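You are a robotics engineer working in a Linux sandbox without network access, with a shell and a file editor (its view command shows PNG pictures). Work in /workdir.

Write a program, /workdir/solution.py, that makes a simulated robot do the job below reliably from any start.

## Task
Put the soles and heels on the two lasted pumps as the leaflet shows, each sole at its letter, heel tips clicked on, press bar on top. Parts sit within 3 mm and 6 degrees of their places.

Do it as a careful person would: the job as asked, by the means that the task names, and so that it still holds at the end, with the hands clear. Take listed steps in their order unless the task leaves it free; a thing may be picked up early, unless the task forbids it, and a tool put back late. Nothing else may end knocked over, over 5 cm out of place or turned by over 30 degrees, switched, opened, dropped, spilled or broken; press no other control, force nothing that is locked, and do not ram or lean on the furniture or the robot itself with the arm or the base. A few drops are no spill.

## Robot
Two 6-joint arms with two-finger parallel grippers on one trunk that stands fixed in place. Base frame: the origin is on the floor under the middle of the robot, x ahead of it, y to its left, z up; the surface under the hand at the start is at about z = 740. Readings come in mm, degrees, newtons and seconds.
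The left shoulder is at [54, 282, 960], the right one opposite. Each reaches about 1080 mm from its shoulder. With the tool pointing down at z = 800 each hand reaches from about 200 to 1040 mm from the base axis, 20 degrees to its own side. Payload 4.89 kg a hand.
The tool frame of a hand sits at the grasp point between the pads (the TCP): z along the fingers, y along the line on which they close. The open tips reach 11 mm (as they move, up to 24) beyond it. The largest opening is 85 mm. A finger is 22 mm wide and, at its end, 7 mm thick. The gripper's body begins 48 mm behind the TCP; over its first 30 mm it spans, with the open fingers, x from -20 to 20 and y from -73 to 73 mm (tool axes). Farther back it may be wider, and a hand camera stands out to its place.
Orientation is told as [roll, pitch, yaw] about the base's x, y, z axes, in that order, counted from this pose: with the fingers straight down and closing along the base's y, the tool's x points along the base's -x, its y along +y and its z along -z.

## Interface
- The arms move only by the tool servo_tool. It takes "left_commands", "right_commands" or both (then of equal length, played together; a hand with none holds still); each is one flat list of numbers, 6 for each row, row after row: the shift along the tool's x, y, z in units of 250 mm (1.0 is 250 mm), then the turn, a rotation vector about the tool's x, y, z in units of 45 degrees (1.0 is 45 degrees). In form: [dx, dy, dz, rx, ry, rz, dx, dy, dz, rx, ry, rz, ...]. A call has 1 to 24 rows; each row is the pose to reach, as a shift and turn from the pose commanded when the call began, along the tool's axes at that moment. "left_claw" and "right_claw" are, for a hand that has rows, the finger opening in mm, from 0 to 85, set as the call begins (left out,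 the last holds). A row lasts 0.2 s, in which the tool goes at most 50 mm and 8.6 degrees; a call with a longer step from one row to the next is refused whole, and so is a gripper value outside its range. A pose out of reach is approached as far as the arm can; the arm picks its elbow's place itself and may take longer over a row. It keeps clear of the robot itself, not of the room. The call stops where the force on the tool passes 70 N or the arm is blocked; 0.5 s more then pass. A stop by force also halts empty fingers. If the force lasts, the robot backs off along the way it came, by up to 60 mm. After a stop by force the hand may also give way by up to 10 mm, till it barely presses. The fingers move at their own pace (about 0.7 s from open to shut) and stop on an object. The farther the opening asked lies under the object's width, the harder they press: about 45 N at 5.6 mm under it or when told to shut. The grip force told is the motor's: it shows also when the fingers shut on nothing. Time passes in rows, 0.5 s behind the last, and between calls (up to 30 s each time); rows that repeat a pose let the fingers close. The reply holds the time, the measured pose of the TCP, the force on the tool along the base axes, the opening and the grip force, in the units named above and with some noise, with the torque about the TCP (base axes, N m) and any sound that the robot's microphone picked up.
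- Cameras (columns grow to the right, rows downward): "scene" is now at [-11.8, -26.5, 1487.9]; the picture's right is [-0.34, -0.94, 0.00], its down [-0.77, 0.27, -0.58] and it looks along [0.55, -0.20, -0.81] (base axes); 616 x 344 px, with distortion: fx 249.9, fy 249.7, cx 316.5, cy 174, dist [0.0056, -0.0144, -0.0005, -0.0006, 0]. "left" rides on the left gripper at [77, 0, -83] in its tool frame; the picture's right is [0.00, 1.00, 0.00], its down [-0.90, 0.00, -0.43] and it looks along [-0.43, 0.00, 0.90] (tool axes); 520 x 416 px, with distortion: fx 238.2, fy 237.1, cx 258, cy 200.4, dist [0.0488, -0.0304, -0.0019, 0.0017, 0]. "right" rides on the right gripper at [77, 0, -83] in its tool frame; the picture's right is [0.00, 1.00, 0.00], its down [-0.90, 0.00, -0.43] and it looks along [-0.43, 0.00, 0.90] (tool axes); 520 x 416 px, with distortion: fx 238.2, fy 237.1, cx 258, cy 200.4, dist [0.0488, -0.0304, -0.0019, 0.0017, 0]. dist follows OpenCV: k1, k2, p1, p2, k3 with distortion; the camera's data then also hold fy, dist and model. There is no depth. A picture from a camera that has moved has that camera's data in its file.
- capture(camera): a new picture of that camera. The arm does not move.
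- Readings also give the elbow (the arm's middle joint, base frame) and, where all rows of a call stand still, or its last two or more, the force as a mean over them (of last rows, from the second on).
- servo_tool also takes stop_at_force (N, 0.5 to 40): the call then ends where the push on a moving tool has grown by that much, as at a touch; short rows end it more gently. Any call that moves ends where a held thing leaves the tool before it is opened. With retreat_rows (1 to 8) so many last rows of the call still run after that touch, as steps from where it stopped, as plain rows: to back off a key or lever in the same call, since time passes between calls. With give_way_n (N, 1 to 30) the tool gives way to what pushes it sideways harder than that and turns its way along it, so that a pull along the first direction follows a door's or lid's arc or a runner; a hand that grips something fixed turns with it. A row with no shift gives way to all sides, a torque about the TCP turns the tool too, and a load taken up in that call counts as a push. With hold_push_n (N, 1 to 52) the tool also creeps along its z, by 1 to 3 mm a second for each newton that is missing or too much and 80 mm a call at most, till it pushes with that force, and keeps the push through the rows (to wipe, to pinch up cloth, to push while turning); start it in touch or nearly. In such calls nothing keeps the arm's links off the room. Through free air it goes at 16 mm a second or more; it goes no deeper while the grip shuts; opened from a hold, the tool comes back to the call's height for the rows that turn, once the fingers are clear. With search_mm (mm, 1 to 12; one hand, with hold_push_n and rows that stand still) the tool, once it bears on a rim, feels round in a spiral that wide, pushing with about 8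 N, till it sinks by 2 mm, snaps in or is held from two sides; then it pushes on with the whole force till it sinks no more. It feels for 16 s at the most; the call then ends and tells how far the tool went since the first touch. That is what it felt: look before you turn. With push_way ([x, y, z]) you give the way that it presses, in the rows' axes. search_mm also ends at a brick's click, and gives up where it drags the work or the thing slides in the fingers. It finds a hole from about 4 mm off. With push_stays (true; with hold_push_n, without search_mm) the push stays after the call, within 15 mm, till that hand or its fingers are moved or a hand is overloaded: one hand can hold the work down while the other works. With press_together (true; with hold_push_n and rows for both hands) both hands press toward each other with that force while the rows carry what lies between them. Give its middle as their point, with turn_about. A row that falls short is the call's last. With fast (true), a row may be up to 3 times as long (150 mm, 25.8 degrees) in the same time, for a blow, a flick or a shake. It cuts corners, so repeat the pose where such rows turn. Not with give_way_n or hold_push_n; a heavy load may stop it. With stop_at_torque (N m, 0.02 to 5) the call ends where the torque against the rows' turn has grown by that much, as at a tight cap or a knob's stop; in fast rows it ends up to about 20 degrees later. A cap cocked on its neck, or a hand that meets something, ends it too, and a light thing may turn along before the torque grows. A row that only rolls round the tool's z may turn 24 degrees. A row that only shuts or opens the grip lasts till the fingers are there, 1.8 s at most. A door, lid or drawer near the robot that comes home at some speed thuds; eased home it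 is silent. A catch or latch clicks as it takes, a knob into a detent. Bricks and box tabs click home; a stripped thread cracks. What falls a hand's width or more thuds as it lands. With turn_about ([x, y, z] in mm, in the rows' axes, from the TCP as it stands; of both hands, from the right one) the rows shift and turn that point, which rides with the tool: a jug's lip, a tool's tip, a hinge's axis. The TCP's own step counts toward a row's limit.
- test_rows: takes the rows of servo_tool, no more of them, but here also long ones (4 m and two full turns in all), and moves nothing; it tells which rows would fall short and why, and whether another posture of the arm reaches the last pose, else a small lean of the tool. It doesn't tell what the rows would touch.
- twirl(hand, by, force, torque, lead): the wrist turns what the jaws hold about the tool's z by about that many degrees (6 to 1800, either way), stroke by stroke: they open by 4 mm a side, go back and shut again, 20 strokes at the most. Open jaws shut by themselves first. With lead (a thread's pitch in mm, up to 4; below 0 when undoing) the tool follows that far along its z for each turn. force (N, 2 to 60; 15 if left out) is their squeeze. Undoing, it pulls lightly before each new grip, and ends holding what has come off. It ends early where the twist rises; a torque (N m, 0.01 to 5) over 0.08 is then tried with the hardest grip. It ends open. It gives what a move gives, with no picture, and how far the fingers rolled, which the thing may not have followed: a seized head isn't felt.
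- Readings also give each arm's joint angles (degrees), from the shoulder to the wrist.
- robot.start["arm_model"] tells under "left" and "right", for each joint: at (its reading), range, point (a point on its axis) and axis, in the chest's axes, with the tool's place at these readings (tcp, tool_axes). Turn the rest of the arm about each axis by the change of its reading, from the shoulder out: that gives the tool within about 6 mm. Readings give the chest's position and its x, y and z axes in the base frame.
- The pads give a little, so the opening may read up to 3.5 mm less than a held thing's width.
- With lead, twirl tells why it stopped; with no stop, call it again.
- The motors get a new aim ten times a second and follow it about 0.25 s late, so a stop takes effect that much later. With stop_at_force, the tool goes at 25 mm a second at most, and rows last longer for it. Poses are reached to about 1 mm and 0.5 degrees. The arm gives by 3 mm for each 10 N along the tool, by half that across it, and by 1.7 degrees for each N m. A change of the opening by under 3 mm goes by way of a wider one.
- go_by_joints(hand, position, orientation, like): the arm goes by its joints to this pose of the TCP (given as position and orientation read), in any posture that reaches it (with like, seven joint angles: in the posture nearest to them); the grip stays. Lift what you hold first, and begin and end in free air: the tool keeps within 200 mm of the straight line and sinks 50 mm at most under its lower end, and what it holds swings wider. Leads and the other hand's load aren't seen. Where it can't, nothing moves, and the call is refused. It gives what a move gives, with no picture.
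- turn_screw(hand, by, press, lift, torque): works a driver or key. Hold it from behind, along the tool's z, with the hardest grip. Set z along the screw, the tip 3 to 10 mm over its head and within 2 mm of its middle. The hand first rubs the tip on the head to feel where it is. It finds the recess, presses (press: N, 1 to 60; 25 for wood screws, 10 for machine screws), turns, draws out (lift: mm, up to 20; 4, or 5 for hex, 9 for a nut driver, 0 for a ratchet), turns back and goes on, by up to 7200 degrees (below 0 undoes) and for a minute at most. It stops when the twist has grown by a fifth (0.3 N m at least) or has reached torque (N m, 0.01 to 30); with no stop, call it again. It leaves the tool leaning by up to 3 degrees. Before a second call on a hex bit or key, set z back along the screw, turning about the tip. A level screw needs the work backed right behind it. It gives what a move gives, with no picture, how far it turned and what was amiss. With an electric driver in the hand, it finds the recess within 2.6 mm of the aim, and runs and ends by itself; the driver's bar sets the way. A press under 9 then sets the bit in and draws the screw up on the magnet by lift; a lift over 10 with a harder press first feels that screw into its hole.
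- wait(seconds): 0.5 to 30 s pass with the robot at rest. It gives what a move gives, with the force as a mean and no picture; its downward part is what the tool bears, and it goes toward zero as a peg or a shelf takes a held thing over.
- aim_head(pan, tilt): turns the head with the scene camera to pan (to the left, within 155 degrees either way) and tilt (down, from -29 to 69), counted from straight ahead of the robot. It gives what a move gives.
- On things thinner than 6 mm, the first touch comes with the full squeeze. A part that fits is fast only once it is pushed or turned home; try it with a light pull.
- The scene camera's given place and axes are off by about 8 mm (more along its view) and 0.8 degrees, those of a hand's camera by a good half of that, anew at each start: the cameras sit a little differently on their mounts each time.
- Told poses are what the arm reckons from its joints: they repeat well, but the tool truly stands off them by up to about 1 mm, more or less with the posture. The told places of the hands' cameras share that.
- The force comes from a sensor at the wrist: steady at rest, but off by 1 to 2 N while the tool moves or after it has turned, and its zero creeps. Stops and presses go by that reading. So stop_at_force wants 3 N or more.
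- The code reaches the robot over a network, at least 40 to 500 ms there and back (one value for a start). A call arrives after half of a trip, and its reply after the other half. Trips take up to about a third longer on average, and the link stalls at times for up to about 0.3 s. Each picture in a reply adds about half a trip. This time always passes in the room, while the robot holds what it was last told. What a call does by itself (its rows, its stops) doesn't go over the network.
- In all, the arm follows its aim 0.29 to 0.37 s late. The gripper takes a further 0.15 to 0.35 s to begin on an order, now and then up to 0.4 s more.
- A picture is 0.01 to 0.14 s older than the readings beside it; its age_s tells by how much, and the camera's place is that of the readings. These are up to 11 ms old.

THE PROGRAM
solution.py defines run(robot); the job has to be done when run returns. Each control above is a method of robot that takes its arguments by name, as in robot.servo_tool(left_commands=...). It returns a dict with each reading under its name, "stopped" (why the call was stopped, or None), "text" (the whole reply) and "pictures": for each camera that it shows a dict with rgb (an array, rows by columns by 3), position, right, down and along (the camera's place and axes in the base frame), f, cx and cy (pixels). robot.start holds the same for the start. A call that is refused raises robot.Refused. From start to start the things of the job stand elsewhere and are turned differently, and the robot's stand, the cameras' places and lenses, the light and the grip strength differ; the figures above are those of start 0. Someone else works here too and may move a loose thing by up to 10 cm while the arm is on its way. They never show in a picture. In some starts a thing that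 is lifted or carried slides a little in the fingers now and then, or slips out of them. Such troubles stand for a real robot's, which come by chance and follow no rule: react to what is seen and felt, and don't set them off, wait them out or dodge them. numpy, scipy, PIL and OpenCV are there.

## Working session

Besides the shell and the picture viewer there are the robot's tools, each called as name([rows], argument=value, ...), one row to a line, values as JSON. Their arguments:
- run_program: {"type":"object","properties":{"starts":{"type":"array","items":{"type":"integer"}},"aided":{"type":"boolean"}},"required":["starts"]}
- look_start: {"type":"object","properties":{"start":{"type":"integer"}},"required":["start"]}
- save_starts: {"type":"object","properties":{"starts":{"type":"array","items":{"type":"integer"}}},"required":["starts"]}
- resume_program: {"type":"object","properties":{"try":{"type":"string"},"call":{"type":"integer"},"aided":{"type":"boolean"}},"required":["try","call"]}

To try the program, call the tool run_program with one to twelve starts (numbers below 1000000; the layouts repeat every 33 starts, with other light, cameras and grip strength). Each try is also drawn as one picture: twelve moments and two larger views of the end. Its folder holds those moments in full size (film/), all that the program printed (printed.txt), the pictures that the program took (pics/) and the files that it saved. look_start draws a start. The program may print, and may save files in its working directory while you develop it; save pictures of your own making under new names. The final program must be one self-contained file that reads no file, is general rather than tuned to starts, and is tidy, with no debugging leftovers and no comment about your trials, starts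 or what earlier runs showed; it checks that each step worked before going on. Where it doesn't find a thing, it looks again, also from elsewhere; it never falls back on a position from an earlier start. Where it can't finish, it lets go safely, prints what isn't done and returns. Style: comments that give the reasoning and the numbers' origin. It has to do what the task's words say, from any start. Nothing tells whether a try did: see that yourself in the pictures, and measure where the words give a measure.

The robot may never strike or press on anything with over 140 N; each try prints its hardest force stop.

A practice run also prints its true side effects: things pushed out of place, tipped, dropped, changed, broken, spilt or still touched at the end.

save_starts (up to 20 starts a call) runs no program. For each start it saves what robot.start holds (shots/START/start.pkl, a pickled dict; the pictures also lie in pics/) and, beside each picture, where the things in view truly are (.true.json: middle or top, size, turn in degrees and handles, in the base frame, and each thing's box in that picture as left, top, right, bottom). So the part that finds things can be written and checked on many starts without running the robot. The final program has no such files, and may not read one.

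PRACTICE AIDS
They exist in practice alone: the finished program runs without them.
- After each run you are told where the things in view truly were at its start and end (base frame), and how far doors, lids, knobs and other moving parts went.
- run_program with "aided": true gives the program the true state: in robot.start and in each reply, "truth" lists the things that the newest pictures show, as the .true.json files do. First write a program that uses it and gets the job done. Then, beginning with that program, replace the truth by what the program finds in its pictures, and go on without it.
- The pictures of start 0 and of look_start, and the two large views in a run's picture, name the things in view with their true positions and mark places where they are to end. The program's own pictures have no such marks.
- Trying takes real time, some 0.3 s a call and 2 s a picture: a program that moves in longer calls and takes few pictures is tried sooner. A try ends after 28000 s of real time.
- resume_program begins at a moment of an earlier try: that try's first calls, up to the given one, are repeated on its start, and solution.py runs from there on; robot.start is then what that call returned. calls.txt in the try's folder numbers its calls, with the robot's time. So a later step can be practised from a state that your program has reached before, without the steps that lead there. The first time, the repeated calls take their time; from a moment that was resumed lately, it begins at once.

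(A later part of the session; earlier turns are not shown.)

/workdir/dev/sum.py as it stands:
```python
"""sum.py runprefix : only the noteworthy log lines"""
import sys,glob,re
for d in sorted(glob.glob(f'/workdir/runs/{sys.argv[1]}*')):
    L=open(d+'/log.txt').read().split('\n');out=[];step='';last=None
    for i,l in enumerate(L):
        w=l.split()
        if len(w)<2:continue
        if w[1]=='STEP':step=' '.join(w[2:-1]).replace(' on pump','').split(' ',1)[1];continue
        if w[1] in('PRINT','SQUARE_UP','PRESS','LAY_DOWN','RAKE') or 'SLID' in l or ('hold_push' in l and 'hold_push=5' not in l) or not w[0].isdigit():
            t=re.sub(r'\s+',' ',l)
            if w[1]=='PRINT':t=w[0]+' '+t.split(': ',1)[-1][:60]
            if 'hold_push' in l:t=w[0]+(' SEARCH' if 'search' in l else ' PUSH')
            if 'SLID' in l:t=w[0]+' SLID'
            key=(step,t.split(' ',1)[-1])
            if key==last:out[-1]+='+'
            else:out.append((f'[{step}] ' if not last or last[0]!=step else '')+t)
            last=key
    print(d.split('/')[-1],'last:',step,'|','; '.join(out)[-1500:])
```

```bash
cd /workdir && ls src dev | head -150 && cat build.sh
```

```text
dev:
a.png
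a325.png
a331.png
accept.py
b.png
ba.py
bad_fallen.pkl
bad_moved.pkl
bad_tumble.pkl
bad_tumble2.pkl
cam.py
clean_027.py
clean_038.py
col.pkl
collect.py
data.py
drops.py
ds.py
ed.py
ev.py
ev_015.pkl
ev_017_start40.pkl
ev_017_start45.pkl
ev_017_start47.pkl
ev_017_start53.pkl
ev_017_start54.pkl
ev_017_start65.pkl
f1.py
f2.py
f3.py
f4.py
f5.py
fake.py
flip.py
flip2.py
flip3.py
flip4.py
flip5.py
flip6.py
fuzz.py
fz2.py
fz3.py
fz4.py
g1.py
g2.py
g3.py
g4.py
g5.py
g6.py
g7.py
g8.py
g9.py
good_017.py
good_023.py
good_026.py
gt.pkl
h1.py
h2.py
h3.py
h4.py
h5.py
heard.py
jig0.pkl
l1.py
l2.py
l3.py
l4.py
l5.py
left28.pkl
left28b.pkl
lg.sh
lib0.py
lst.py
merits.py
parts28.pkl
parts28b.pkl
plan.py
r0.png
rec.py
replay.py
s0.png
s1.png
s2.png
shapefit.py
shapefitb.py
sheet.py
sheet_f1.png
sheet_f2.png
sheet_f3_0.png
sheet_f3_1.png
sheet_f4.png
sheet_f5.png
sheet_g2.png
sheet_g3.png
sheet_g6.png
show.py
sights.py
sol.py
sol_old.py
src_028
src_035
src_036b
src_038
st_020_start110_572.pkl
st_021_start122_97.pkl
st_022_start137_462.pkl
st_022_start148_211.pkl
st_022_start155_95.pkl
st_022_start155_96.pkl
st_024_start159_156.pkl
st_025_start221_98.pkl
st_036_start324_302.pkl
state.py
stress.py
sum.py
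survey.pkl
sweep.py
t.py
thin.pkl
trace.py
truth.txt
viz.py
why.py
x1.py
x2.py
x3.py
x4.py
x5.py
x6.py
x7.py
x8.py
x9.py
y1.py
y2.py
y3.py
y4.py
y5.py
y6.py
y7.py
z1.py
z10.py
z2.py
z3.py
z4.py
z5.py
z6.py
z7.py
z8.py
z9.py
#!/bin/bash
# usage: build.sh [extra files]  -> solution.py
cd /workdir
cat src/*.py "$@" > solution.py
cat src/*.py > dev/sol.py
```

```bash
cd /workdir && OMP_NUM_THREADS=1 timeout 100 python dev/sum.py 042 | cut -c1-220 | head -120; cat dev/lg.sh
```

```text
042_start324 last: outsole L | [outsole L] 222 dropped; 241 RAKE; 241 the fingers can't get at the left outsole; 245 RAKE; 245 the fingers can't get at the left outsole; 249 RAKE; 249 the fingers can't get at the left ou
042_start325 last: outsole R | [outsole L] 226 dropped; 252 LAY_DOWN; 273 SLID; [outsole R] 305 dropped; 325 RAKE; 331 the right outsole couldn't be gripped where it lay, and has ; 337 RAKE; 337 the fingers can't get at 
042_start327 last: bar | [] 52 52 PRINT flip left outsole; 64 LAY_DOWN; 70 70 PRINT flip steel shank; 83 LAY_DOWN; 89 89 PRINT flip steel shank; 94 RAKE; 99 PUSH; 101 101 PRINT the steel shank couldn't be gripped where i
042_start331 last: tip R | [shank R] 108 dropped; 134 LAY_DOWN; 155 SLID; [filler L] 200 dropped; [filler R] 288 dropped; 333 SLID; 357 SQUARE_UP; [pad L] 486 dropped; [pad R] 568 dropped; 601 601 PRINT Nothing shows whi
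042_start333 last: outsole R | [shank L] 69 dropped; 95 the steel shank slipped out; 122 LAY_DOWN; [filler L] 247 SQUARE_UP; [filler R] 340 SQUARE_UP; [outsole R] 439 dropped; 469 LAY_DOWN; 484 RAKE; 489 PUSH; 491 the ri
042_start349 last: bar | [] 52 52 PRINT flip left outsole; 63 LAY_DOWN; 69 69 PRINT flip steel shank; 81 LAY_DOWN; 87 87 PRINT flip steel shank; 101 LAY_DOWN; [shank L] 119 LAY_DOWN; 142 the fingers met something over th
042_start366 last: bar | [] 51 51 PRINT flip left outsole; 64 LAY_DOWN; 70 70 PRINT flip steel shank; 81 81 PRINT the fingers met something over the steel shank; 81 81 PRINT flip steel shank; 94 LAY_DOWN; [shank R] 153 L
042_start368 last: bar | [] 53 53 PRINT flip left outsole; 65 LAY_DOWN; 71 71 PRINT flip steel shank; 83 LAY_DOWN; 89 89 PRINT flip steel shank; 95 RAKE; 100 100 PRINT the steel shank couldn't be gripped where it lay, ; 
042_start371 last: shank R | [] 53 53 PRINT flip left outsole; 65 LAY_DOWN; 71 71 PRINT flip steel shank; 85 85 PRINT the steel shank is not where it was seen; 85 85 PRINT flip steel shank; 89 RAKE; 94 94 PRINT the steel
#!/bin/bash
# lg.sh run from to : log lines by call number
awk -v a=$2 -v b=$3 '$1>=a && $1<=b' /workdir/runs/$1/log.txt | sed 's/stopped in row \([0-9]*\) ([a-z]* hand): the force on the tool changed*/r\1/; s/  */ /g' | cut -c1-${4:-170}
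```

```bash
cd /workdir && cat runs/042_start371/printed.txt | cut -c1-200 | tail -30; OMP_NUM_THREADS=1 timeout 100 python dev/sum.py 042 | grep start371 | fold -w 200; cat dev/flip6.py
```

```text
Stopped: no success with the steel shank on pump R. Not done
042_start371 last: shank R | [] 53 53 PRINT flip left outsole; 65 LAY_DOWN; 71 71 PRINT flip steel shank; 85 85 PRINT the steel shank is not where it was seen; 85 85 PRINT flip steel shank; 89 RAKE; 9
4 94 PRINT the steel shank couldn't be gripped where it lay, a; [shank R] 156 the steel shank is not where it was seen++; 271 the right hand did not get there: it fell short; 313 the steel shank is no
t where it was seen+; 416 the right hand did not get there: it fell short; 465 the steel shank is not where it was seen++++; 657 LAY_DOWN+; 711 the steel shank is not where it was seen+++; 835 no succ
ess with the steel shank on pump R. Not done: steel s

# ---- dev experiment: on other starts than 036's, turn an outsole and both shanks over first; no deliberate drops ----
def _drops(W):return int(W.robot.start['pictures']['scene']['rgb'].sum()) in [87939115, 80409550, 84745021, 76755907, 59099939]
_FORCE=[0];_rel=Grip.releases
def _releases(g):
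    if not _FORCE[0]:return _rel(g)
    k=g.kind;old=k.rests;k.rests=k.guises[-1].rests
    try:return iter([(c,p,k.guises[-1]) for c,p,_ in _rel(g) if c<15])
    finally:k.rests=old
Grip.releases=_releases
_do=Cobbler.do;_FIRST=[]
def _d(W,s):
    if not _FIRST and not _drops(W):
        Cobbler.put_on=_put
        for k,side in ((SOLES[1],1),(SHANK,1),(SHANK,-1)):
            try:
                _log('PRINT flip',k.name);_FORCE[0]=1
                W.take(max((t for t in W.loose(k) if t.guise is k),key=lambda t:side*t.centre[1]),None);W.free_hands()
            except (Setback,ValueError) as e:
                _log('PRINT',e);_FORCE[0]=0
                with contextlib.suppress(Setback):W.free_hands()
            W.laid_down.clear()
        _FORCE[0]=0
    _FIRST.append(1);_do(W,s)
Cobbler.do=_d
```

```bash
cd /workdir && wc -l src/*.py && cat src/k_job.py
```

```text
    89 src/a_base.py
    94 src/b_shapes.py
   253 src/c_work.py
   354 src/d_vision.py
   180 src/e_scan.py
   131 src/f_arm.py
   178 src/g_world.py
   166 src/h_look.py
   312 src/i_grip.py
   177 src/j_handle.py
   249 src/k_job.py
  2183 total
# ------------------------------------------------------------------------------------------------
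# The job
# ------------------------------------------------------------------------------------------------

class Cobbler(Handler):
    def clicked(self):
        """Whether the last that was heard of a tip is the snap as it latches, not the pop as it comes loose."""
        heard = " ".join(self.events)
        return max(heard.rfind("snap"), heard.rfind("click")) > heard.rfind("pop")

    def line_up(self, grip, step, height):
        """Hold the part over its place, as it now sits in the fingers."""
        for _ in range(3):
            grip.hand.play(grip.hand.line(grip.over(height), 20) + [grip.over(height)])
            if not self.sight(grip):
                return
            if self.check_place(grip, step) > 15:
                raise Setback("the %s has slid too far in the fingers" % grip.kind.name)

    def lower(self, grip, step):
        """Bring the part down over its pins or into its pocket. Says whether it got there."""
        hand = grip.hand

        def sink(height, force, stride, guided=True):
            goal = shift((height - grip.height()) * UP) @ hand.pose if guided else grip.over(height)
            hand.feel(goal, force, stride)
            nearly = grip.drop + (2.5 if step.kind is TIP else 4.5)
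            return grip.height() < max(height + 1.2, nearly) or self.clicked() or self.lost(grip)

        hand.play(hand.line(grip.over(max(step.entry, grip.drop) + 4), 4))
        if not step.pinned:
            return sink(grip.drop - 1, 5, 1, False)
        entered = sink(max(step.entry - 8, -2), 6, 1.2, False)
        if entered and step.entry > 12 and not self.lost(grip):
            if self.sight(grip):  # a thin part that misses the pins just tips in the fingers
                return False
            entered = sink(grip.drop + 3, 8, 2.5) and sink(grip.drop - 3, 5, 1.2)
        if not entered:
            hand.push(7, search_mm=3)
        return entered or sink(grip.drop - 3, 6, 1.5)

    def thread_on(self, grip, step):
        hand = grip.hand
        self.line_up(grip, step, step.clear)
        for _ in range(3):
            self.line_up(grip, step, max(step.entry, grip.drop) + 10)
            if self.lower(grip, step):
                return
            hand.rise(step.entry + 12 - grip.height(), 5)
        raise Setback("the %s doesn't go on" % step.kind.name)

    def put_on(self, grip, step):
        hand = grip.hand
        try:
            self.move(hand, grip.over(step.clear))
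            self.thread_on(grip, step)
        except Setback:
            if gap(hand.pose, grip.over(grip.height()))[0] > 25:
                raise
            if not self.lost(grip):  # what slips out over its place may well have fallen into it
                hand.rise(max(step.clear - grip.height(), 0), 5)
                raise
        if step.kind is TIP and not self.clicked() and not self.lost(grip):
            hand.push(14)  # it would slide in the fingers at a little over 20 N
        self.let_go(grip)
        step.goal, step.thing = grip.goal, Thing(step.kind, grip.goal)
        step.thing.fitted, step.thing.on_back = True, False
        self.things.append(step.thing)

    def reach_down(self, step, site, opening, depth):
        """Bring the fingertips down to a site on the work. Gives their pose there, and whether they touched."""
        hand = self.right
        poses = np.array([step.goal @ site @ shift(UP * finger_reach(opening)) @ DOWN @ turn([0, 0, flip])
                          for flip in (0, 180)])
        room = np.minimum(np.minimum(self.link_room(hand, poses), self.room(poses, body_points(opening))), 10)
        pose = poses[np.argmax(room - 0.001 * np.abs(hand.posture(poses)[1] - hand.posture(hand.pose)[1]))]
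        self.use(hand)
        self.move(hand, shift(step.clear * UP) @ pose, opening)
        return pose, hand.feel(shift(7 * UP) @ pose, 6, 4) or hand.feel(shift(-depth * UP) @ pose, 5)

    def touch(self, step, site, opening, force=5):
        """Set the fingertips on a site with this force, and lift them. Gives how high over the site they rested."""
        pose, _ = self.reach_down(step, site, opening, 2)
        self.right.push(force)
        height = (self.right.pose - pose)[2, 3]
        self.right.rise(step.clear)
        return height

    def gauge(self, step):
        """How much too high a part stands over the rim of its recess.

        Pictures can't tell: the gap round a part is as dark as the part. Touching the rim as well
        as the part takes out the arm's error.
        """
        frame, _, thickness = across(step.kind, 105 if step.kind is SHANK else 0)
        beside = np.array([0, 23 * step.side, 0] if step.kind is SHANK else [40, 0, 0])
        astray = (inverse(step.goal @ frame) @ step.thing.pose @ frame)[:3, 3] @ unit(beside)
        beside = beside + max(astray, 0) * unit(beside)  # or the fingers would meet the part, not the rim
        rim = self.touch(step, frame @ shift(beside + step.recess * UP), 0)
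        return self.touch(step, frame @ shift(0, 0, max(thickness, step.recess)), 0) - rim

    def square_up(self, step):
        """Centre a part: at each site, one finger and then the other pushes it as far as its place."""
        kind, hand = step.kind, self.right
        sites = ([across(kind, 105 if kind is SHANK else 140)] if step.pinned
                 else [across(kind, 24), across(kind, -10), lengthwise(kind)])
        for frame, width, thickness in sites:
            # The fingers come down beside the part, both as it was seen and as it should lie.
            local = apply(inverse(step.goal @ frame) @ step.thing.pose, kind.skin)
            sides = np.r_[local[np.abs(local[:, 0]) < 13, 1], -width / 2, width / 2]
            aside, opening = (sides.min() + sides.max()) / 2, min(np.ptp(sides) + 10, 85)
            height = 0.3 * thickness
            if step.recess:  # it rests on the rim, so they must pass just over that
                height += step.recess + min(self.touch(step, frame @ shift(0, aside, step.recess), opening), 2)
            pose, blocked = self.reach_down(step, frame @ shift(0, aside, height), opening, 0)
            play = (hand.opening - width) / 2
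            for offset in () if blocked else (play, -play, 0):
                goal = shift((offset - aside) * (step.goal @ frame)[:3, 1]) @ pose
                hand.feel(goal, 8, way=(goal - hand.pose)[:3, 3])
            hand.rise(step.clear)

    def press(self, step, force):
        """Press a part down, the fingertips on both sides of its pins. Gives how much too high it stays."""
        top = shift(UP * step.kind.slabs[-1].top(np.zeros(1)))
        return self.touch(step, top, 0 if step.kind in (BAR, TIP) else 14, force)

    def inspect(self, step):
        """Measure the part. Gives how far it is off: in height, in degrees, and sideways at its ends."""
        kind, new = step.kind, self.look_closely(self.right, step.thing)
        self.things.remove(step.thing)
        step.thing = new
        if new is None:
            self.look_around(apply(step.goal, kind.centre))
            raise Setback("the %s is not at its place" % kind.name)
        new.fitted = True
        self.things.append(new)
        off = inverse(step.goal) @ new.pose
        aside = np.linalg.norm((apply(off, kind.skin) - kind.skin)[:, :2], axis=1).max()
        return (apply(off, kind.centre) - kind.centre)[2], gap(off, np.eye(4))[1], aside

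    @staticmethod
    def nearly_on(step, thing):
        """Whether pushing and pressing can bring the part home from where it is."""
        aside = np.linalg.norm((thing.centre - apply(step.goal, step.kind.centre))[:2])
        return aside < (7 if step.pinned else 16) and gap(thing.pose, step.goal)[1] < (15 if step.pinned else 35)

    def settle(self, step):
        """See that the part sits right, and help it if it doesn't."""
        for round_ in range(6 if step.recess else 3):
            height, degrees, aside = self.inspect(step)
            if not self.nearly_on(step, step.thing):
                break
            if step.recess:
                # On the rim, its middle is too high by half the recess or more.
                if (aside < 4.5 or round_ > 1) and -2.2 < self.gauge(step) < 0.7:
                    return
                self.square_up(step)
            elif step.kind in SOLES.values() and aside > 2.5 and round_ < 2:
                self.square_up(step)
            elif step.kind is TIP:  # even after a click: opening fingers draw back, and may pull it loose
                proud = self.press(step, 25 + 10 * round_)
                if self.clicked() or round_ and proud < 2:
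                    return
            elif (height < 1.7 and degrees < 3.5 or self.press(step, 12) < 2) and aside < 5:
                return
        step.thing.fitted, step.thing = False, None
        raise Setback("it doesn't sit right, and has to come off again")

    def uncover(self):
        """Move aside an outsole that has room under it for a part, and look there."""
        raised = [sole for kind in SOLES.values() for sole in self.loose(kind) if sole.centre[2] > BENCH + 10]
        if raised:
            sole = max(raised, key=lambda sole: sole.centre[2])
            self.take(sole, None)
            self.free_hands()
            self.look_around(sole.centre)

    def locate(self, step):
        """The loose part for this step. Of twins, the one that lies more to the shoe's side."""
        on_jig = functools.partial(self.look_around, apply(self.jig_pose, self.jig.centre))
        for search in () if self.loose(step.kind) else (self.survey, on_jig, self.uncover, self.uncover):
            search()
            if any(thing.merit > SURE for thing in self.loose(step.kind)):
                break
        if not self.loose(step.kind):
            raise Setback("no %s is to be seen" % step.kind.name)
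        return max(self.loose(step.kind),
                   key=lambda thing: (thing.merit > SURE, self.on_shoes(thing), step.side * thing.centre[1]))

    def fetch(self, step):
        try:
            return self.take(self.locate(step), step)
        except Setback:
            for thing in self.loose(step.kind):  # what won't come off again is given another chance
                if step.goal is not None and self.on_shoes(thing) and self.nearly_on(step, thing):
                    step.thing, thing.fitted = thing, True
            raise

    def follow_sole(self, step):
        """A pad's pocket is in the outsole, which has some play on the pins."""
        sole = next(thing for thing in self.things if thing.kind is SOLES[step.side])
        lying = inverse(self.jig_pose) @ sole.pose
        pocket = apply(lying, np.r_[POCKET * [1, step.side], RISE + LEATHER])
        step.places = [flat([*pocket[:2], RISE + LEATHER], heading_of(lying))]

    def do(self, step):
        if step.kind is PAD:
            self.follow_sole(step)
        for _ in range(16):
            try:
                self.free_hands()
                if not step.thing:
                    grip = self.fetch(step)
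                    if grip.goal is None:
                        step.moves += 1
                        continue
                    self.put_on(grip, step)
                self.settle(step)
                return
            except Setback as trouble:
                print("%s: %s" % (step.name, trouble))
        raise Setback("no success with the " + step.name)

    def withdraw(self):
        """Leave the hands empty and clear of the work."""
        for hand in self.hands:
            with contextlib.suppress(Setback):
                self.free_hands()
            if hand.grip:  # there is no way to a free spot, so set it down where it is
                hand.feel(shift((BENCH - hand.pose[2, 3]) * UP) @ hand.pose, 5, 4)
                self.let_go(hand.grip)
            with contextlib.suppress(Setback):
                self.move(hand, self.rest_pose(hand), 85)


def run(robot):
    cobbler, steps = Cobbler(robot), leaflet()
    try:
        cobbler.find_jig()
        cobbler.survey()
        while steps:
            cobbler.do(steps[0])
            del steps[0]
    except Setback as trouble:  # later parts would cover the fault, so the work ends here
        print("Stopped: %s. Not done: %s." % (trouble, ", ".join(step.name for step in steps)))
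    else:
        print("All parts are on.")
    if cobbler.jig_pose is not None:
        cobbler.withdraw()
```

```bash
cd /workdir && bash dev/lg.sh 042_start371 68 100 200; echo ...; bash dev/lg.sh 042_start371 150 175 200; ls runs/042_start371 | head -20
```

```text
68 play l 6 stop_at_f=5 off(-0.6 0.0 0.2) F(-0.1 0.3 -0.5) w 54.0 part(-4.3 0.6 -4.5)(-0.0 0.2 0.1)
69 play l 5 stop_at_f=5 off(0.0 0.4 -0.2) F(0.8 0.0 0.9) w 54.0 part(-0.2 0.2 0.4)(-0.1 0.2 0.1)
70 play l 1 claw 62 off(-0.1 -0.2 0.2) F(0.2 -0.2 -0.1) w 62.0 part(-0.1 0.2 0.1)(-0.1 0.0 0.1) heard=thud
71 PRINT flip steel shank
79 close r None 
85 around heel trim 0.87(691 91 756)h-3 t0 | steel shank 0.54(604 -184 745)h170 t132
85 PRINT the steel shank is not where it was seen
85 PRINT flip steel shank
89 close r steel shank 0.90(446 -644 754)h-17 t18 true(-0.4 0.1 -0.6)y-0 t17
89 RAKE
90 play r 1 claw 0 off(0.1 0.0 0.0) F(-2.4 1.4 -4.0) w 0.0 
92 play r 8 stop_at_f=5 off(0.4 -0.8 0.4) F(0.1 -0.4 0.0) w 0.0 
93 play r 21 stop_at_f=6 off(0.3 0.3 0.0) F(0.1 -0.4 -0.3) w 0.0 
94 PRINT the steel shank couldn't be gripped where it lay, and has been slid out
94 STEP steel shank on pump L 171
99 close r steel shank 0.94(445 -642 753)h-14 t18 true(-0.1 -0.2 -0.1)y0 t18
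99 pick r c4.3 tip(10.0 0.0 -3.5) z(0.00 0.00 -1.00) x(-1.0 0.0 0.0) w14/30 drop 7.0 out(0 0 8)
100 play r 1 claw 30 off(0.1 0.0 0.1) F(-0.7 1.1 -0.2) w 29.6 
...
156 around steel shank 0.66(420 -316 758)h-48 t39
156 PRINT steel shank on pump R: the steel shank is not where it was seen
162 close r None 
168 around press bar 0.95(365 -307 745)h-35 t0
168 PRINT steel shank on pump R: the steel shank is not where it was seen
calls.txt
film
film.png
log.txt
pics
printed.txt
rec.pkl
solution.py
```

```bash
cd /workdir && cat src/h_look.py
```

```text
# ------------------------------------------------------------------------------------------------
# Looking for the jig and the parts
# ------------------------------------------------------------------------------------------------

class Lookout(Workplace):
    def find_jig(self):
        """Find the jig roughly with the head's camera, then exactly, and the cameras' mounts with it."""
        picture = self.robot.start["pictures"]["scene"]
        for pan in (-20, 0, -40, 25, None):
            pose, score = spot_jig(Picture(picture), self.jig, shift(600, 0, BENCH + SEAT), 560, 8)
            if score > 0.45:
                self.jig_pose = pose
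                break
            if pan is None:
                raise Setback("the jig is not to be seen")
            for hand in self.hands:  # an arm may be in the way
                hand.play(hand.sweep(hand.pose, shift(380, hand.side * 380, 1130) @ DOWN))
            self.robot.aim_head(pan=pan, tilt=50)
            picture = self.robot.capture(camera="scene")["pictures"]["scene"]
        for hand in self.hands:
            pictures, first = [], hand is self.right
            # The jig has to show in different parts of the picture and with the wrist turned,
            # or a shifted or turned camera can't be told from a shifted or turned jig.
            for x, y, roll in ((-110, 0, -100), (0, 130, 0), (0, -130, 0), (-110, 0, 80), (0, 0, 160), (0, 0, 0)):
                with contextlib.suppress(Setback):
                    pictures.append(self.view(hand, apply(self.jig_pose, self.jig.pale + [x, y, 0]), 200,
                                              roll=roll, slant=10, margin=40 if first else 15))
            pose, share = calibrate(hand, pictures, self.jig, self.jig_pose)
            if share < 0.5:
                raise Setback("the %s camera doesn't show the jig" % hand.name)
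            if first:
                self.jig_pose = pose
            hand.correct(apply(self.jig_pose, self.jig.centre) - apply(pose, self.jig.centre))

    def loose(self, kind):
        return [thing for thing in self.things if thing.kind is kind and not thing.fitted]

    def nearer_hand(self, points, distance):
        return min(self.hands, key=lambda hand: self.viewpoint(hand, points, distance, slant=0)[1]
                   + 0.02 * np.linalg.norm(points.mean(0) - hand.base) + 3 * hand.side)

    def take_stock(self, scans, least=0.35):
        """Enter the scans' best sightings, as many as there are parts and no two in one place."""
        found = [thing for kind in STOCK for thing in self.loose(kind) if thing.merit < SURE]
        self.things = [thing for thing in self.things if thing not in found]
        wanted = [kind for kind in STOCK if sum(thing.kind is kind for thing in self.things) < STOCK[kind]]
        for new in (thing for scan in scans for kind in wanted for thing in scan.candidates(kind)):
            new.merit *= 0.7 ** sum(old.kind is new.kind and new.overlaps(old) for old in self.phantoms)
            if new.merit > least:
                found.append(new)
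        for new in sorted(found, key=lambda thing: -thing.merit):
            if (sum(thing.kind is new.kind for thing in self.things) < STOCK[new.kind]
                    and not any(new.overlaps(thing) for thing in self.things if thing.kind in STOCK)):
                self.things.append(new)

    def survey(self):
        """Look over the whole bench, each time from somewhat different places."""
        patch = np.array([[x, y, -SEAT] for x in (-130, 0, 130) for y in (-200, 0, 200)])
        scatter = 50 if self.things else 0
        pictures = []
        for hand in self.hands[::-1]:
            for x, y in ((-170, 120), (40, 120), (250, 150), (250, 350), (40, 350), (-170, 350)):
                aim = np.r_[[x, hand.side * y] + self.random.uniform(-scatter, scatter, 2), 0]
                with contextlib.suppress(Setback):
                    pictures.append(self.view(hand, apply(self.jig_pose, patch + aim), 330 - scatter, slant=10))
        scan = Scan(self, pictures, self.jig_pose[:2, 3] - [390, 490], self.jig_pose[:2, 3] + [420, 640],
                    [*STOCK, *BOARDS.values()])
        self.things = [thing for thing in self.things if thing.fitted] + [Thing(PLATE, self.jig_pose)]
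        for side, board in BOARDS.items():
            # Only the faint rests tell a board's ends apart, but it always points the way the shoes do.
            self.things += [Thing(board, thing.pose @ turn([0, 0, 180 * (thing.pose[0, 0] < 0)]), thing.merit)
                            for thing in scan.candidates(board, 2)
                            if side * (thing.centre - self.jig_pose[:3, 3])[1] > 0][:1]
        self.take_stock([scan])
        self.things += scan.clutter(self.things)

    def views_of(self, points, distance, count=3):
        hand, pictures = self.nearer_hand(points, distance), []
        for _ in range(count):
            pictures.append(self.view(hand, points, distance, used=pictures))
        return pictures

    def look_around(self, point):
        """Look anew at all that lies near a point: as far as a thing may have been moved, and more."""
        pictures = self.views_of(np.c_[circle(*point[:2], 130, 8), np.full(8, BENCH)], 290)
        scans = []
        if PLATE.body.across(apply(inverse(self.jig_pose), point)) < 40:  # it may lie on the shoes
            higher = self.views_of(apply(self.jig_pose, self.jig.maroon + 30 * UP), 270)
            middle = apply(self.jig_pose, self.jig.centre)
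            scans = [Scan(self, higher, middle - 220, middle + 220, STOCK, BENCH + SEAT + height)
                     for height in (-24, -3, 18, 39)]
            pictures += higher
        self.things = [thing for thing in self.things if thing.kind not in STOCK or thing.fitted
                       or np.linalg.norm((thing.centre - point)[:2]) > 140]
        self.take_stock([Scan(self, pictures, point - 250, point + 250, STOCK)] + scans, 0.5)

    @staticmethod
    def on_shoes(thing):
        return thing.centre[2] > BENCH + 60  # the boards' highest rests are 50 mm

    def look_closely(self, hand, thing, views=2):
        """The part as close views show it, or None where it isn't there."""
        kind, pictures = thing.kind, []
        floor = thing.low[2] - 3 if self.on_shoes(thing) else BENCH
        while True:
            pictures.append(self.view(hand, apply(thing.pose, kind.rim[:, 0]), 150 + 0.6 * kind.radius, used=pictures))
            if len(pictures) < views:
                continue
            scan = Scan(self, pictures, thing.centre - kind.radius - 40, thing.centre + kind.radius + 40, [kind], floor)
            expected = scan.verify(thing.guise, thing.pose, 1 if thing.fitted else 10)
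            found = [new for new in scan.candidates(kind, 2) + [expected]
                     if not any(new.overlaps(old) for old in self.things if old.kind is kind and old is not thing)]
            favour = 0.1 if thing.fitted else 0.03  # a recess's outline rivals that of its part
            best = max(found, key=lambda new: new.merit + favour * (new is expected), default=None)
            if best and best.merit > (SURE if len(pictures) == views else 0.57):
                if kind in THIN:
                    lying = flat([*best.pose[:2, 3], BENCH], heading_of(best.pose))
                    if np.abs(apply(best.pose - lying, kind.skin)).max() < 2:  # that much is the pictures' error
                        best = Thing(kind, lying, best.merit)
                    self.note_face(best, thing, pictures)
                reversed_ = kind is BAR and best.pose[:3, 0] @ thing.pose[:3, 0] < 0  # its ends are alike
                return Thing(kind, best.pose @ turn([0, 0, 180]), best.merit) if reversed_ else best
            if len(pictures) > views:
                return None

    def note_face(self, new, old, pictures):
        """A thin part that still lies on its 14 mm pedestal is right side up, and shows how that face looks."""
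        if abs(new.pose[2, 3] - BENCH - 14) < 3.5 and angle(new.pose[:3, 2], UP) < 8:
            new.on_back, grain = False, grain_of(new.kind, new.pose, pictures)
            if grain.agreement > self.grains.get(new.kind, Grain(None, 0.25)).agreement:  # noise stays under that
                self.grains[new.kind] = grain
        elif max(gap(new.pose, old.pose)) < 8:
            new.on_back = old.on_back

    def fly_over(self, thing):
        """Pictures from along a level line close over the part; none where there is no room for that.

        The wrist doesn't turn between them, so the arm's errors are the same in all.
        """
        for height, hand, heading in itertools.product((108, 120, 135), self.hands, range(0, 360, 45)):
            middle = flat(thing.centre + height * UP, heading_of(thing.pose) + heading) @ DOWN
            poses = np.array([middle @ shift([12, y, 0] - MOUNT[:3, 3]) for y in range(-72, 73, 24)])
            if self.arm_room(hand, poses).min() > 8 and self.clearance(hand, poses, (0, 42, 85)).min() > 8:
                return [self.view_from(hand, pose) for pose in poses]
        return []

    def lies_on_back(self, thing):
        """Whether a thin part lies the wrong way up. None if it must first be moved to where that can be seen.

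        The trim tapers like the rest of the heel: its underside is 1.6 % larger. Cork and pad have
        another grain there, which correlates by about 0.1 with that of the upper face, against 0.5 to 1.
        """
        kind, known = thing.kind, self.grains.get(thing.kind)
        if kind is TRIM or known:
            pictures = self.fly_over(thing)
            if not pictures:
                return None
            if kind is TRIM:
                return bool(oversize(kind, thing.pose, pictures) > 0.75)
            grain = grain_of(kind, fit(kind, thing.pose, pictures)[0], pictures)
            if grain.agreement > 0.45:
                return correlation(known.pattern, grain.pattern) < 0.25
        print("Nothing shows which face of the %s is up; it is used as it lies." % kind.name)
        return False
```

```bash
cd /workdir && bash dev/lg.sh 042_start371 40 70 220; echo ...; bash dev/lg.sh 042_start371 140 420 260 | grep -v ' play ' | head -50; cat dev/trace.py
```

```text
53 survey jig plate 1.00(661 -320 744)h0 t0 | parts board 0.42(729 7 744)h-3 t0 | parts board 0.37(653 -612 743)h4 t0 | grip pad 0.99(857 4 756)h-3 t4 | heel block 0.98(794 106 755)h4 t0 | steel shank 0.97(446 -644 754)h
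53 PRINT flip left outsole
58 close l left outsole 0.91(723 -66 775)h-3 t1 true(0.5 0.4 -1.1)y-0 t0
58 pick l c12.6 tip(10.5 0.1 8.1) z(0.87 0.00 -0.50) x(0.5 0.0 0.9) w54/70 drop None out(0 0 8)
59 play l 1 claw 70 off(0.0 -0.1 -0.2) F(-1.5 -0.2 -2.7) w 70.4 
62 play l 10 stop_at_f=6 off(0.3 0.5 0.0) F(-0.3 -0.1 0.4) w 70.4 
63 play l 6 stop_at_f=6 off(0.2 -0.6 0.2) F(0.1 -0.2 0.0) w 70.4 
64 play l 1 claw 44 off(0.0 0.0 -0.1) F(0.0 0.0 0.1) w 54.0 
65 LAY_DOWN
65 spot (491.5 -18.5 923.7)(-68.9 119.4 28.9) tilt 134
68 play l 6 stop_at_f=5 off(-0.6 0.0 0.2) F(-0.1 0.3 -0.5) w 54.0 part(-4.3 0.6 -4.5)(-0.0 0.2 0.1)
69 play l 5 stop_at_f=5 off(0.0 0.4 -0.2) F(0.8 0.0 0.9) w 54.0 part(-0.2 0.2 0.4)(-0.1 0.2 0.1)
70 play l 1 claw 62 off(-0.1 -0.2 0.2) F(0.2 -0.2 -0.1) w 62.0 part(-0.1 0.2 0.1)(-0.1 0.0 0.1) heard=thud
...
142 close l None 
156 around steel shank 0.66(420 -316 758)h-48 t39
156 PRINT steel shank on pump R: the steel shank is not where it was seen
162 close r None 
168 around press bar 0.95(365 -307 745)h-35 t0
168 PRINT steel shank on pump R: the steel shank is not where it was seen
196 survey jig plate 1.00(661 -320 744)h0 t0 | parts board 0.77(728 7 743)h-3 t0 | parts board 0.44(653 -612 743)h4 t0 | grip pad 0.98(857 4 756)h-3 t1 | heel block 0.98(794 106 754)h3 t0 | left outsole 0.96(475 -37 753)h-120 t168 | heel block 0.95(386 -520 74
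208 around steel shank 0.78(820 -133 752)h163 t41
217 close l None 
224 around heel lift 0.91(907 -66 749)h95 t8
224 PRINT steel shank on pump R: the steel shank is not where it was seen
252 survey jig plate 1.00(661 -320 744)h0 t0 | parts board 0.72(728 7 743)h-3 t0 | parts board 0.42(653 -612 743)h4 t0 | heel block 0.98(794 107 750)h3 t2 | grip pad 0.98(856 4 757)h-4 t1 | left outsole 0.97(475 -37 753)h-121 t168 | heel trim 0.93(616 -697 756
264 around steel shank 0.74(857 -299 858)h-88 t50
270 close r None 
271 PRINT steel shank on pump R: the right hand did not get there: it fell short
300 survey jig plate 1.00(661 -320 744)h0 t0 | parts board 0.69(728 8 743)h-3 t0 | parts board 0.43(653 -612 743)h4 t0 | grip pad 0.99(857 4 757)h-3 t3 | heel lift 0.97(906 -65 749)h95 t8 | left outsole 0.96(475 -37 752)h-120 t168 | heel block 0.95(386 -520 74
307 close l None 
313 around heel lift 0.95(907 -66 749)h95 t8 | grip pad 0.94(857 4 756)h-3 t1 | heel block 0.93(794 106 754)h4 t1 | heel tip 0.90(858 81 758)h-3 t0 | cork filler 0.89(778 8 755)h-3 t1
313 PRINT steel shank on pump R: the steel shank is not where it was seen
340 survey jig plate 1.00(661 -320 744)h0 t0 | parts board 0.70(728 7 743)h-3 t0 | parts board 0.40(653 -612 743)h4 t0 | heel block 0.99(793 108 750)h3 t2 | heel tip 0.98(859 83 752)h-2 t11 | left outsole 0.96(475 -37 753)h-120 t168 | grip pad 0.95(857 4 755)h
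352 around steel shank 0.82(843 -442 871)h-92 t148
358 close r None 
366 around 
366 PRINT steel shank on pump R: the steel shank is not where it was seen
395 survey jig plate 1.00(661 -320 744)h0 t0 | parts board 0.65(728 7 743)h-3 t0 | parts board 0.48(653 -612 743)h4 t0 | left outsole 0.96(475 -37 753)h-120 t168 | heel block 0.96(794 106 755)h4 t0 | grip pad 0.95(856 4 756)h-3 t1 | heel lift 0.95(714 -736 751
407 around steel shank 0.73(860 -341 856)h87 t49
413 close r None 
416 PRINT steel shank on pump R: the right hand did not get there: it fell short

# ---- dev wrapper: log and record ----
import pickle as _pk, time as _tm, traceback as _tb
_LOG=[];_REC=[]
def _f(v,n=1):return '('+' '.join(f'{x:.{n}f}' for x in np.ravel(v))+')'
def _p(T):return _f(T[:3,3])+_f(rotation_vector(T))
def _t(t):return f'{t.kind.name} {t.merit:.2f}{_f(t.centre,0)}h{heading_of(t.pose):.0f} t{angle(t.pose[:3,2],UP):.0f}' if t else 'None'
def _log(*a):_LOG.append(f'{len(_REC)} '+' '.join(str(x) for x in a))
_print=print
def print(*a):_log('PRINT',*a);a[0].startswith(('All','Stop')) and _print(a[0][:60])
def _g(g):
    if not g:return 'None'
    return f"{g.hand.name[0]} c{g.cost:.1f} tip{_f(apply(g.tool,[0,0,finger_reach(g.width)]))} z{_f(g.tool[:3,2],2)} x{_f(g.tool[:3,0],1)} w{g.width:.0f}/{g.opening:.0f} drop {g.drop} out{_f(g.way_out[1],0)}"
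def _wrap(cls,name,after=None,before=None):
    f=getattr(cls,name,None)
    if f is None:return
    def g(*a,**k):
        try:m=before(*a,**k) if before else None
        except Exception as e:m=None;_log('PRINT wrap: ',name,repr(e))
        r=f(*a,**k)
        try:after and after(r,m,*a,**k)
        except Exception as e:_log('PRINT wrap: ',name,repr(e))
        return r
    setattr(cls,name,g)
_W=[]
def _tr(k,T):
    c=apply(T,k.centre+([0,0,12.5] if k is BAR else 0));ts=[t for t in (_REC[-1][2].get('truth') or []) if t['name']==k.name]
    if not ts:return ''
    t=min(ts,key=lambda t:np.linalg.norm(t['centre']-c))
    if np.linalg.norm(t['centre']-c)>60:return ''
    return 'true'+_f(t['centre']-c)+'y%.0f t%s'%((t['yaw']+(0 if k is BAR else 90)-heading_of(T)+180)%360-180,t.get('tilt'))
def _play(r,m,h,poses,**o):
    claw=o.pop(h.name+'_claw',None)
    if not(o or r or (claw is not None and len(poses)==1 and claw<85)):return
    W=_W[0];x=''
    if h.grip and h.grip.goal is not None:g=h.grip;x='part'+_p(inverse(g.goal)@h.pose@inverse(g.tool))
    _log('   play',h.name[0],len(poses),'claw %.0f'%claw if claw is not None else '',*[f'{k[:9]}={v}' for k,v in o.items() if k!='push_way'],'STOP '+r[:60] if r else '','off'+_f(h.pose[:3,3]-poses[-1][:3,3]),'F'+_f(h.force),'w',h.opening,x,*[f'{k}={v}' for k,v in h.reply.items() if 'sound' in k or 'heard' in k])
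_wrap(Hand,'play',_play)
_wrap(Cobbler,'__init__',lambda r,m,W,*a:_W.insert(0,W))
_wrap(Cobbler,'find_jig',lambda r,m,W:_log('jig',_p(W.jig_pose),*[_p(h.mount_error)+_f(h.offset) for h in W.hands]))
_wrap(Cobbler,'survey',lambda r,m,W:_log('survey',' | '.join(_t(t) for t in W.things if not t.fitted and t.kind.name!='clutter')))
_wrap(Cobbler,'look_around',lambda r,m,W,*a,**k:_log('around',' | '.join(_t(t) for t in W.things if t not in m)),lambda W,*a,**k:list(W.things))
_wrap(Cobbler,'do',None,lambda W,s:_log('STEP',s.name,round(_tm.process_time())))
_wrap(Cobbler,'look_closely',lambda r,m,W,h,t,**k:None if t.fitted else _log(' close',h.name[0],_t(r),_tr(r.kind,r.pose) if r else ''))
_wrap(Cobbler,'pick',None,lambda W,t,g:_log(' pick',_g(g)))
_wrap(Cobbler,'free_spot',lambda r,m,*a:_log(' spot',_p(r[0]),'tilt %.0f'%angle(r[0][:3,2],UP)))
_fit=fit;_last=[0,0]
def fit(*a,**k):
    r=_fit(*a,**k);_last[0]=max(_last[0],r[1]);_last[1]+=1;return r
def _s0(W,g,*a):_last[:]=[0,0];return g.tool
_wrap(Cobbler,"sight",lambda r,m,W,g,*a:_log('  sight %.2f/%d'%tuple(_last),_p(m@inverse(g.tool)),'SLID' if r else '',_tr(g.kind,g.hand.pose@inverse(g.tool))),_s0)
_wrap(Cobbler,'inspect',lambda r,m,W,s,*a:_log(' inspect',_p(shift(-s.kind.centre)@inverse(s.goal)@s.thing.pose@shift(s.kind.centre)),round(s.thing.merit,2),_tr(s.kind,s.goal)))
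_wrap(Cobbler,'gauge',lambda r,m,W,s:_log(' gauge %.2f'%r,_tr(s.kind,s.goal)))
_wrap(Cobbler,'touch',lambda r,m,W,s,*a:_log('   play touch %.2f'%r))
_wrap(Hand,'rise',lambda r,m,h,d,*a:d<3 and _log('   play rise %.2f %.2f'%(d,h.pose[2,3]-m),_f(h.force)),lambda h,*a:h.pose[2,3])
for _n in('square_up','press','lay_down','rake'):_wrap(Cobbler,_n,None,lambda W,*a,_n=_n:_log(' '+_n.upper()))
class _Spy:
    def __init__(s,r):s._r=r
    def __getattr__(s,n):
        f=getattr(s._r,n)
        if n in('start','Refused'):return f
        def g(**k):
            r=f(**k);c=dict(r)
            if c.get('pictures'):c['pictures']={a:dict(b,rgb=None) for a,b in c['pictures'].items()}
            _REC.append((n,k,c));return r
        return g
_run=run
def run(robot):
    try:_run(_Spy(robot))
    except Exception:
        _LOG.append(_tb.format_exc());_print("CRASH",_tb.format_exc()[-300:])
    finally:
        open('log.txt','w').write('\n'.join(_LOG)+'\n')
        if 'replay' not in type(robot).__dict__:_pk.dump((robot.start,_REC),open('rec.pkl','wb'))
_ov=oversize;_gr=grain_of
def oversize(k,T,p):
    r=_ov(k,T,p);_log(' FACE oversize %.2f'%r,p[0].hand.name,'H%.0f'%(p[0].pose[2,3]-T[2,3]),_tr(k,T));return r
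def grain_of(k,T,p):
    r=_gr(k,T,p);o=_W[0].grains.get(k)
    if k is not TRIM:_log(' FACE' if len(p)>4 else '  ref',k.name,'now %.2f'%r.agreement,'ref %.2f direct %.2f'%(o.agreement,correlation(o.pattern,r.pattern)) if o else '',p[0].hand.name,'H%.0f'%(p[0].pose[2,3]-T[2,3]),_tr(k,T))
    return r
_wrap(Cobbler,'lies_on_back',lambda r,m,W,t:_log(' VERDICT',r,_t(t)))
```

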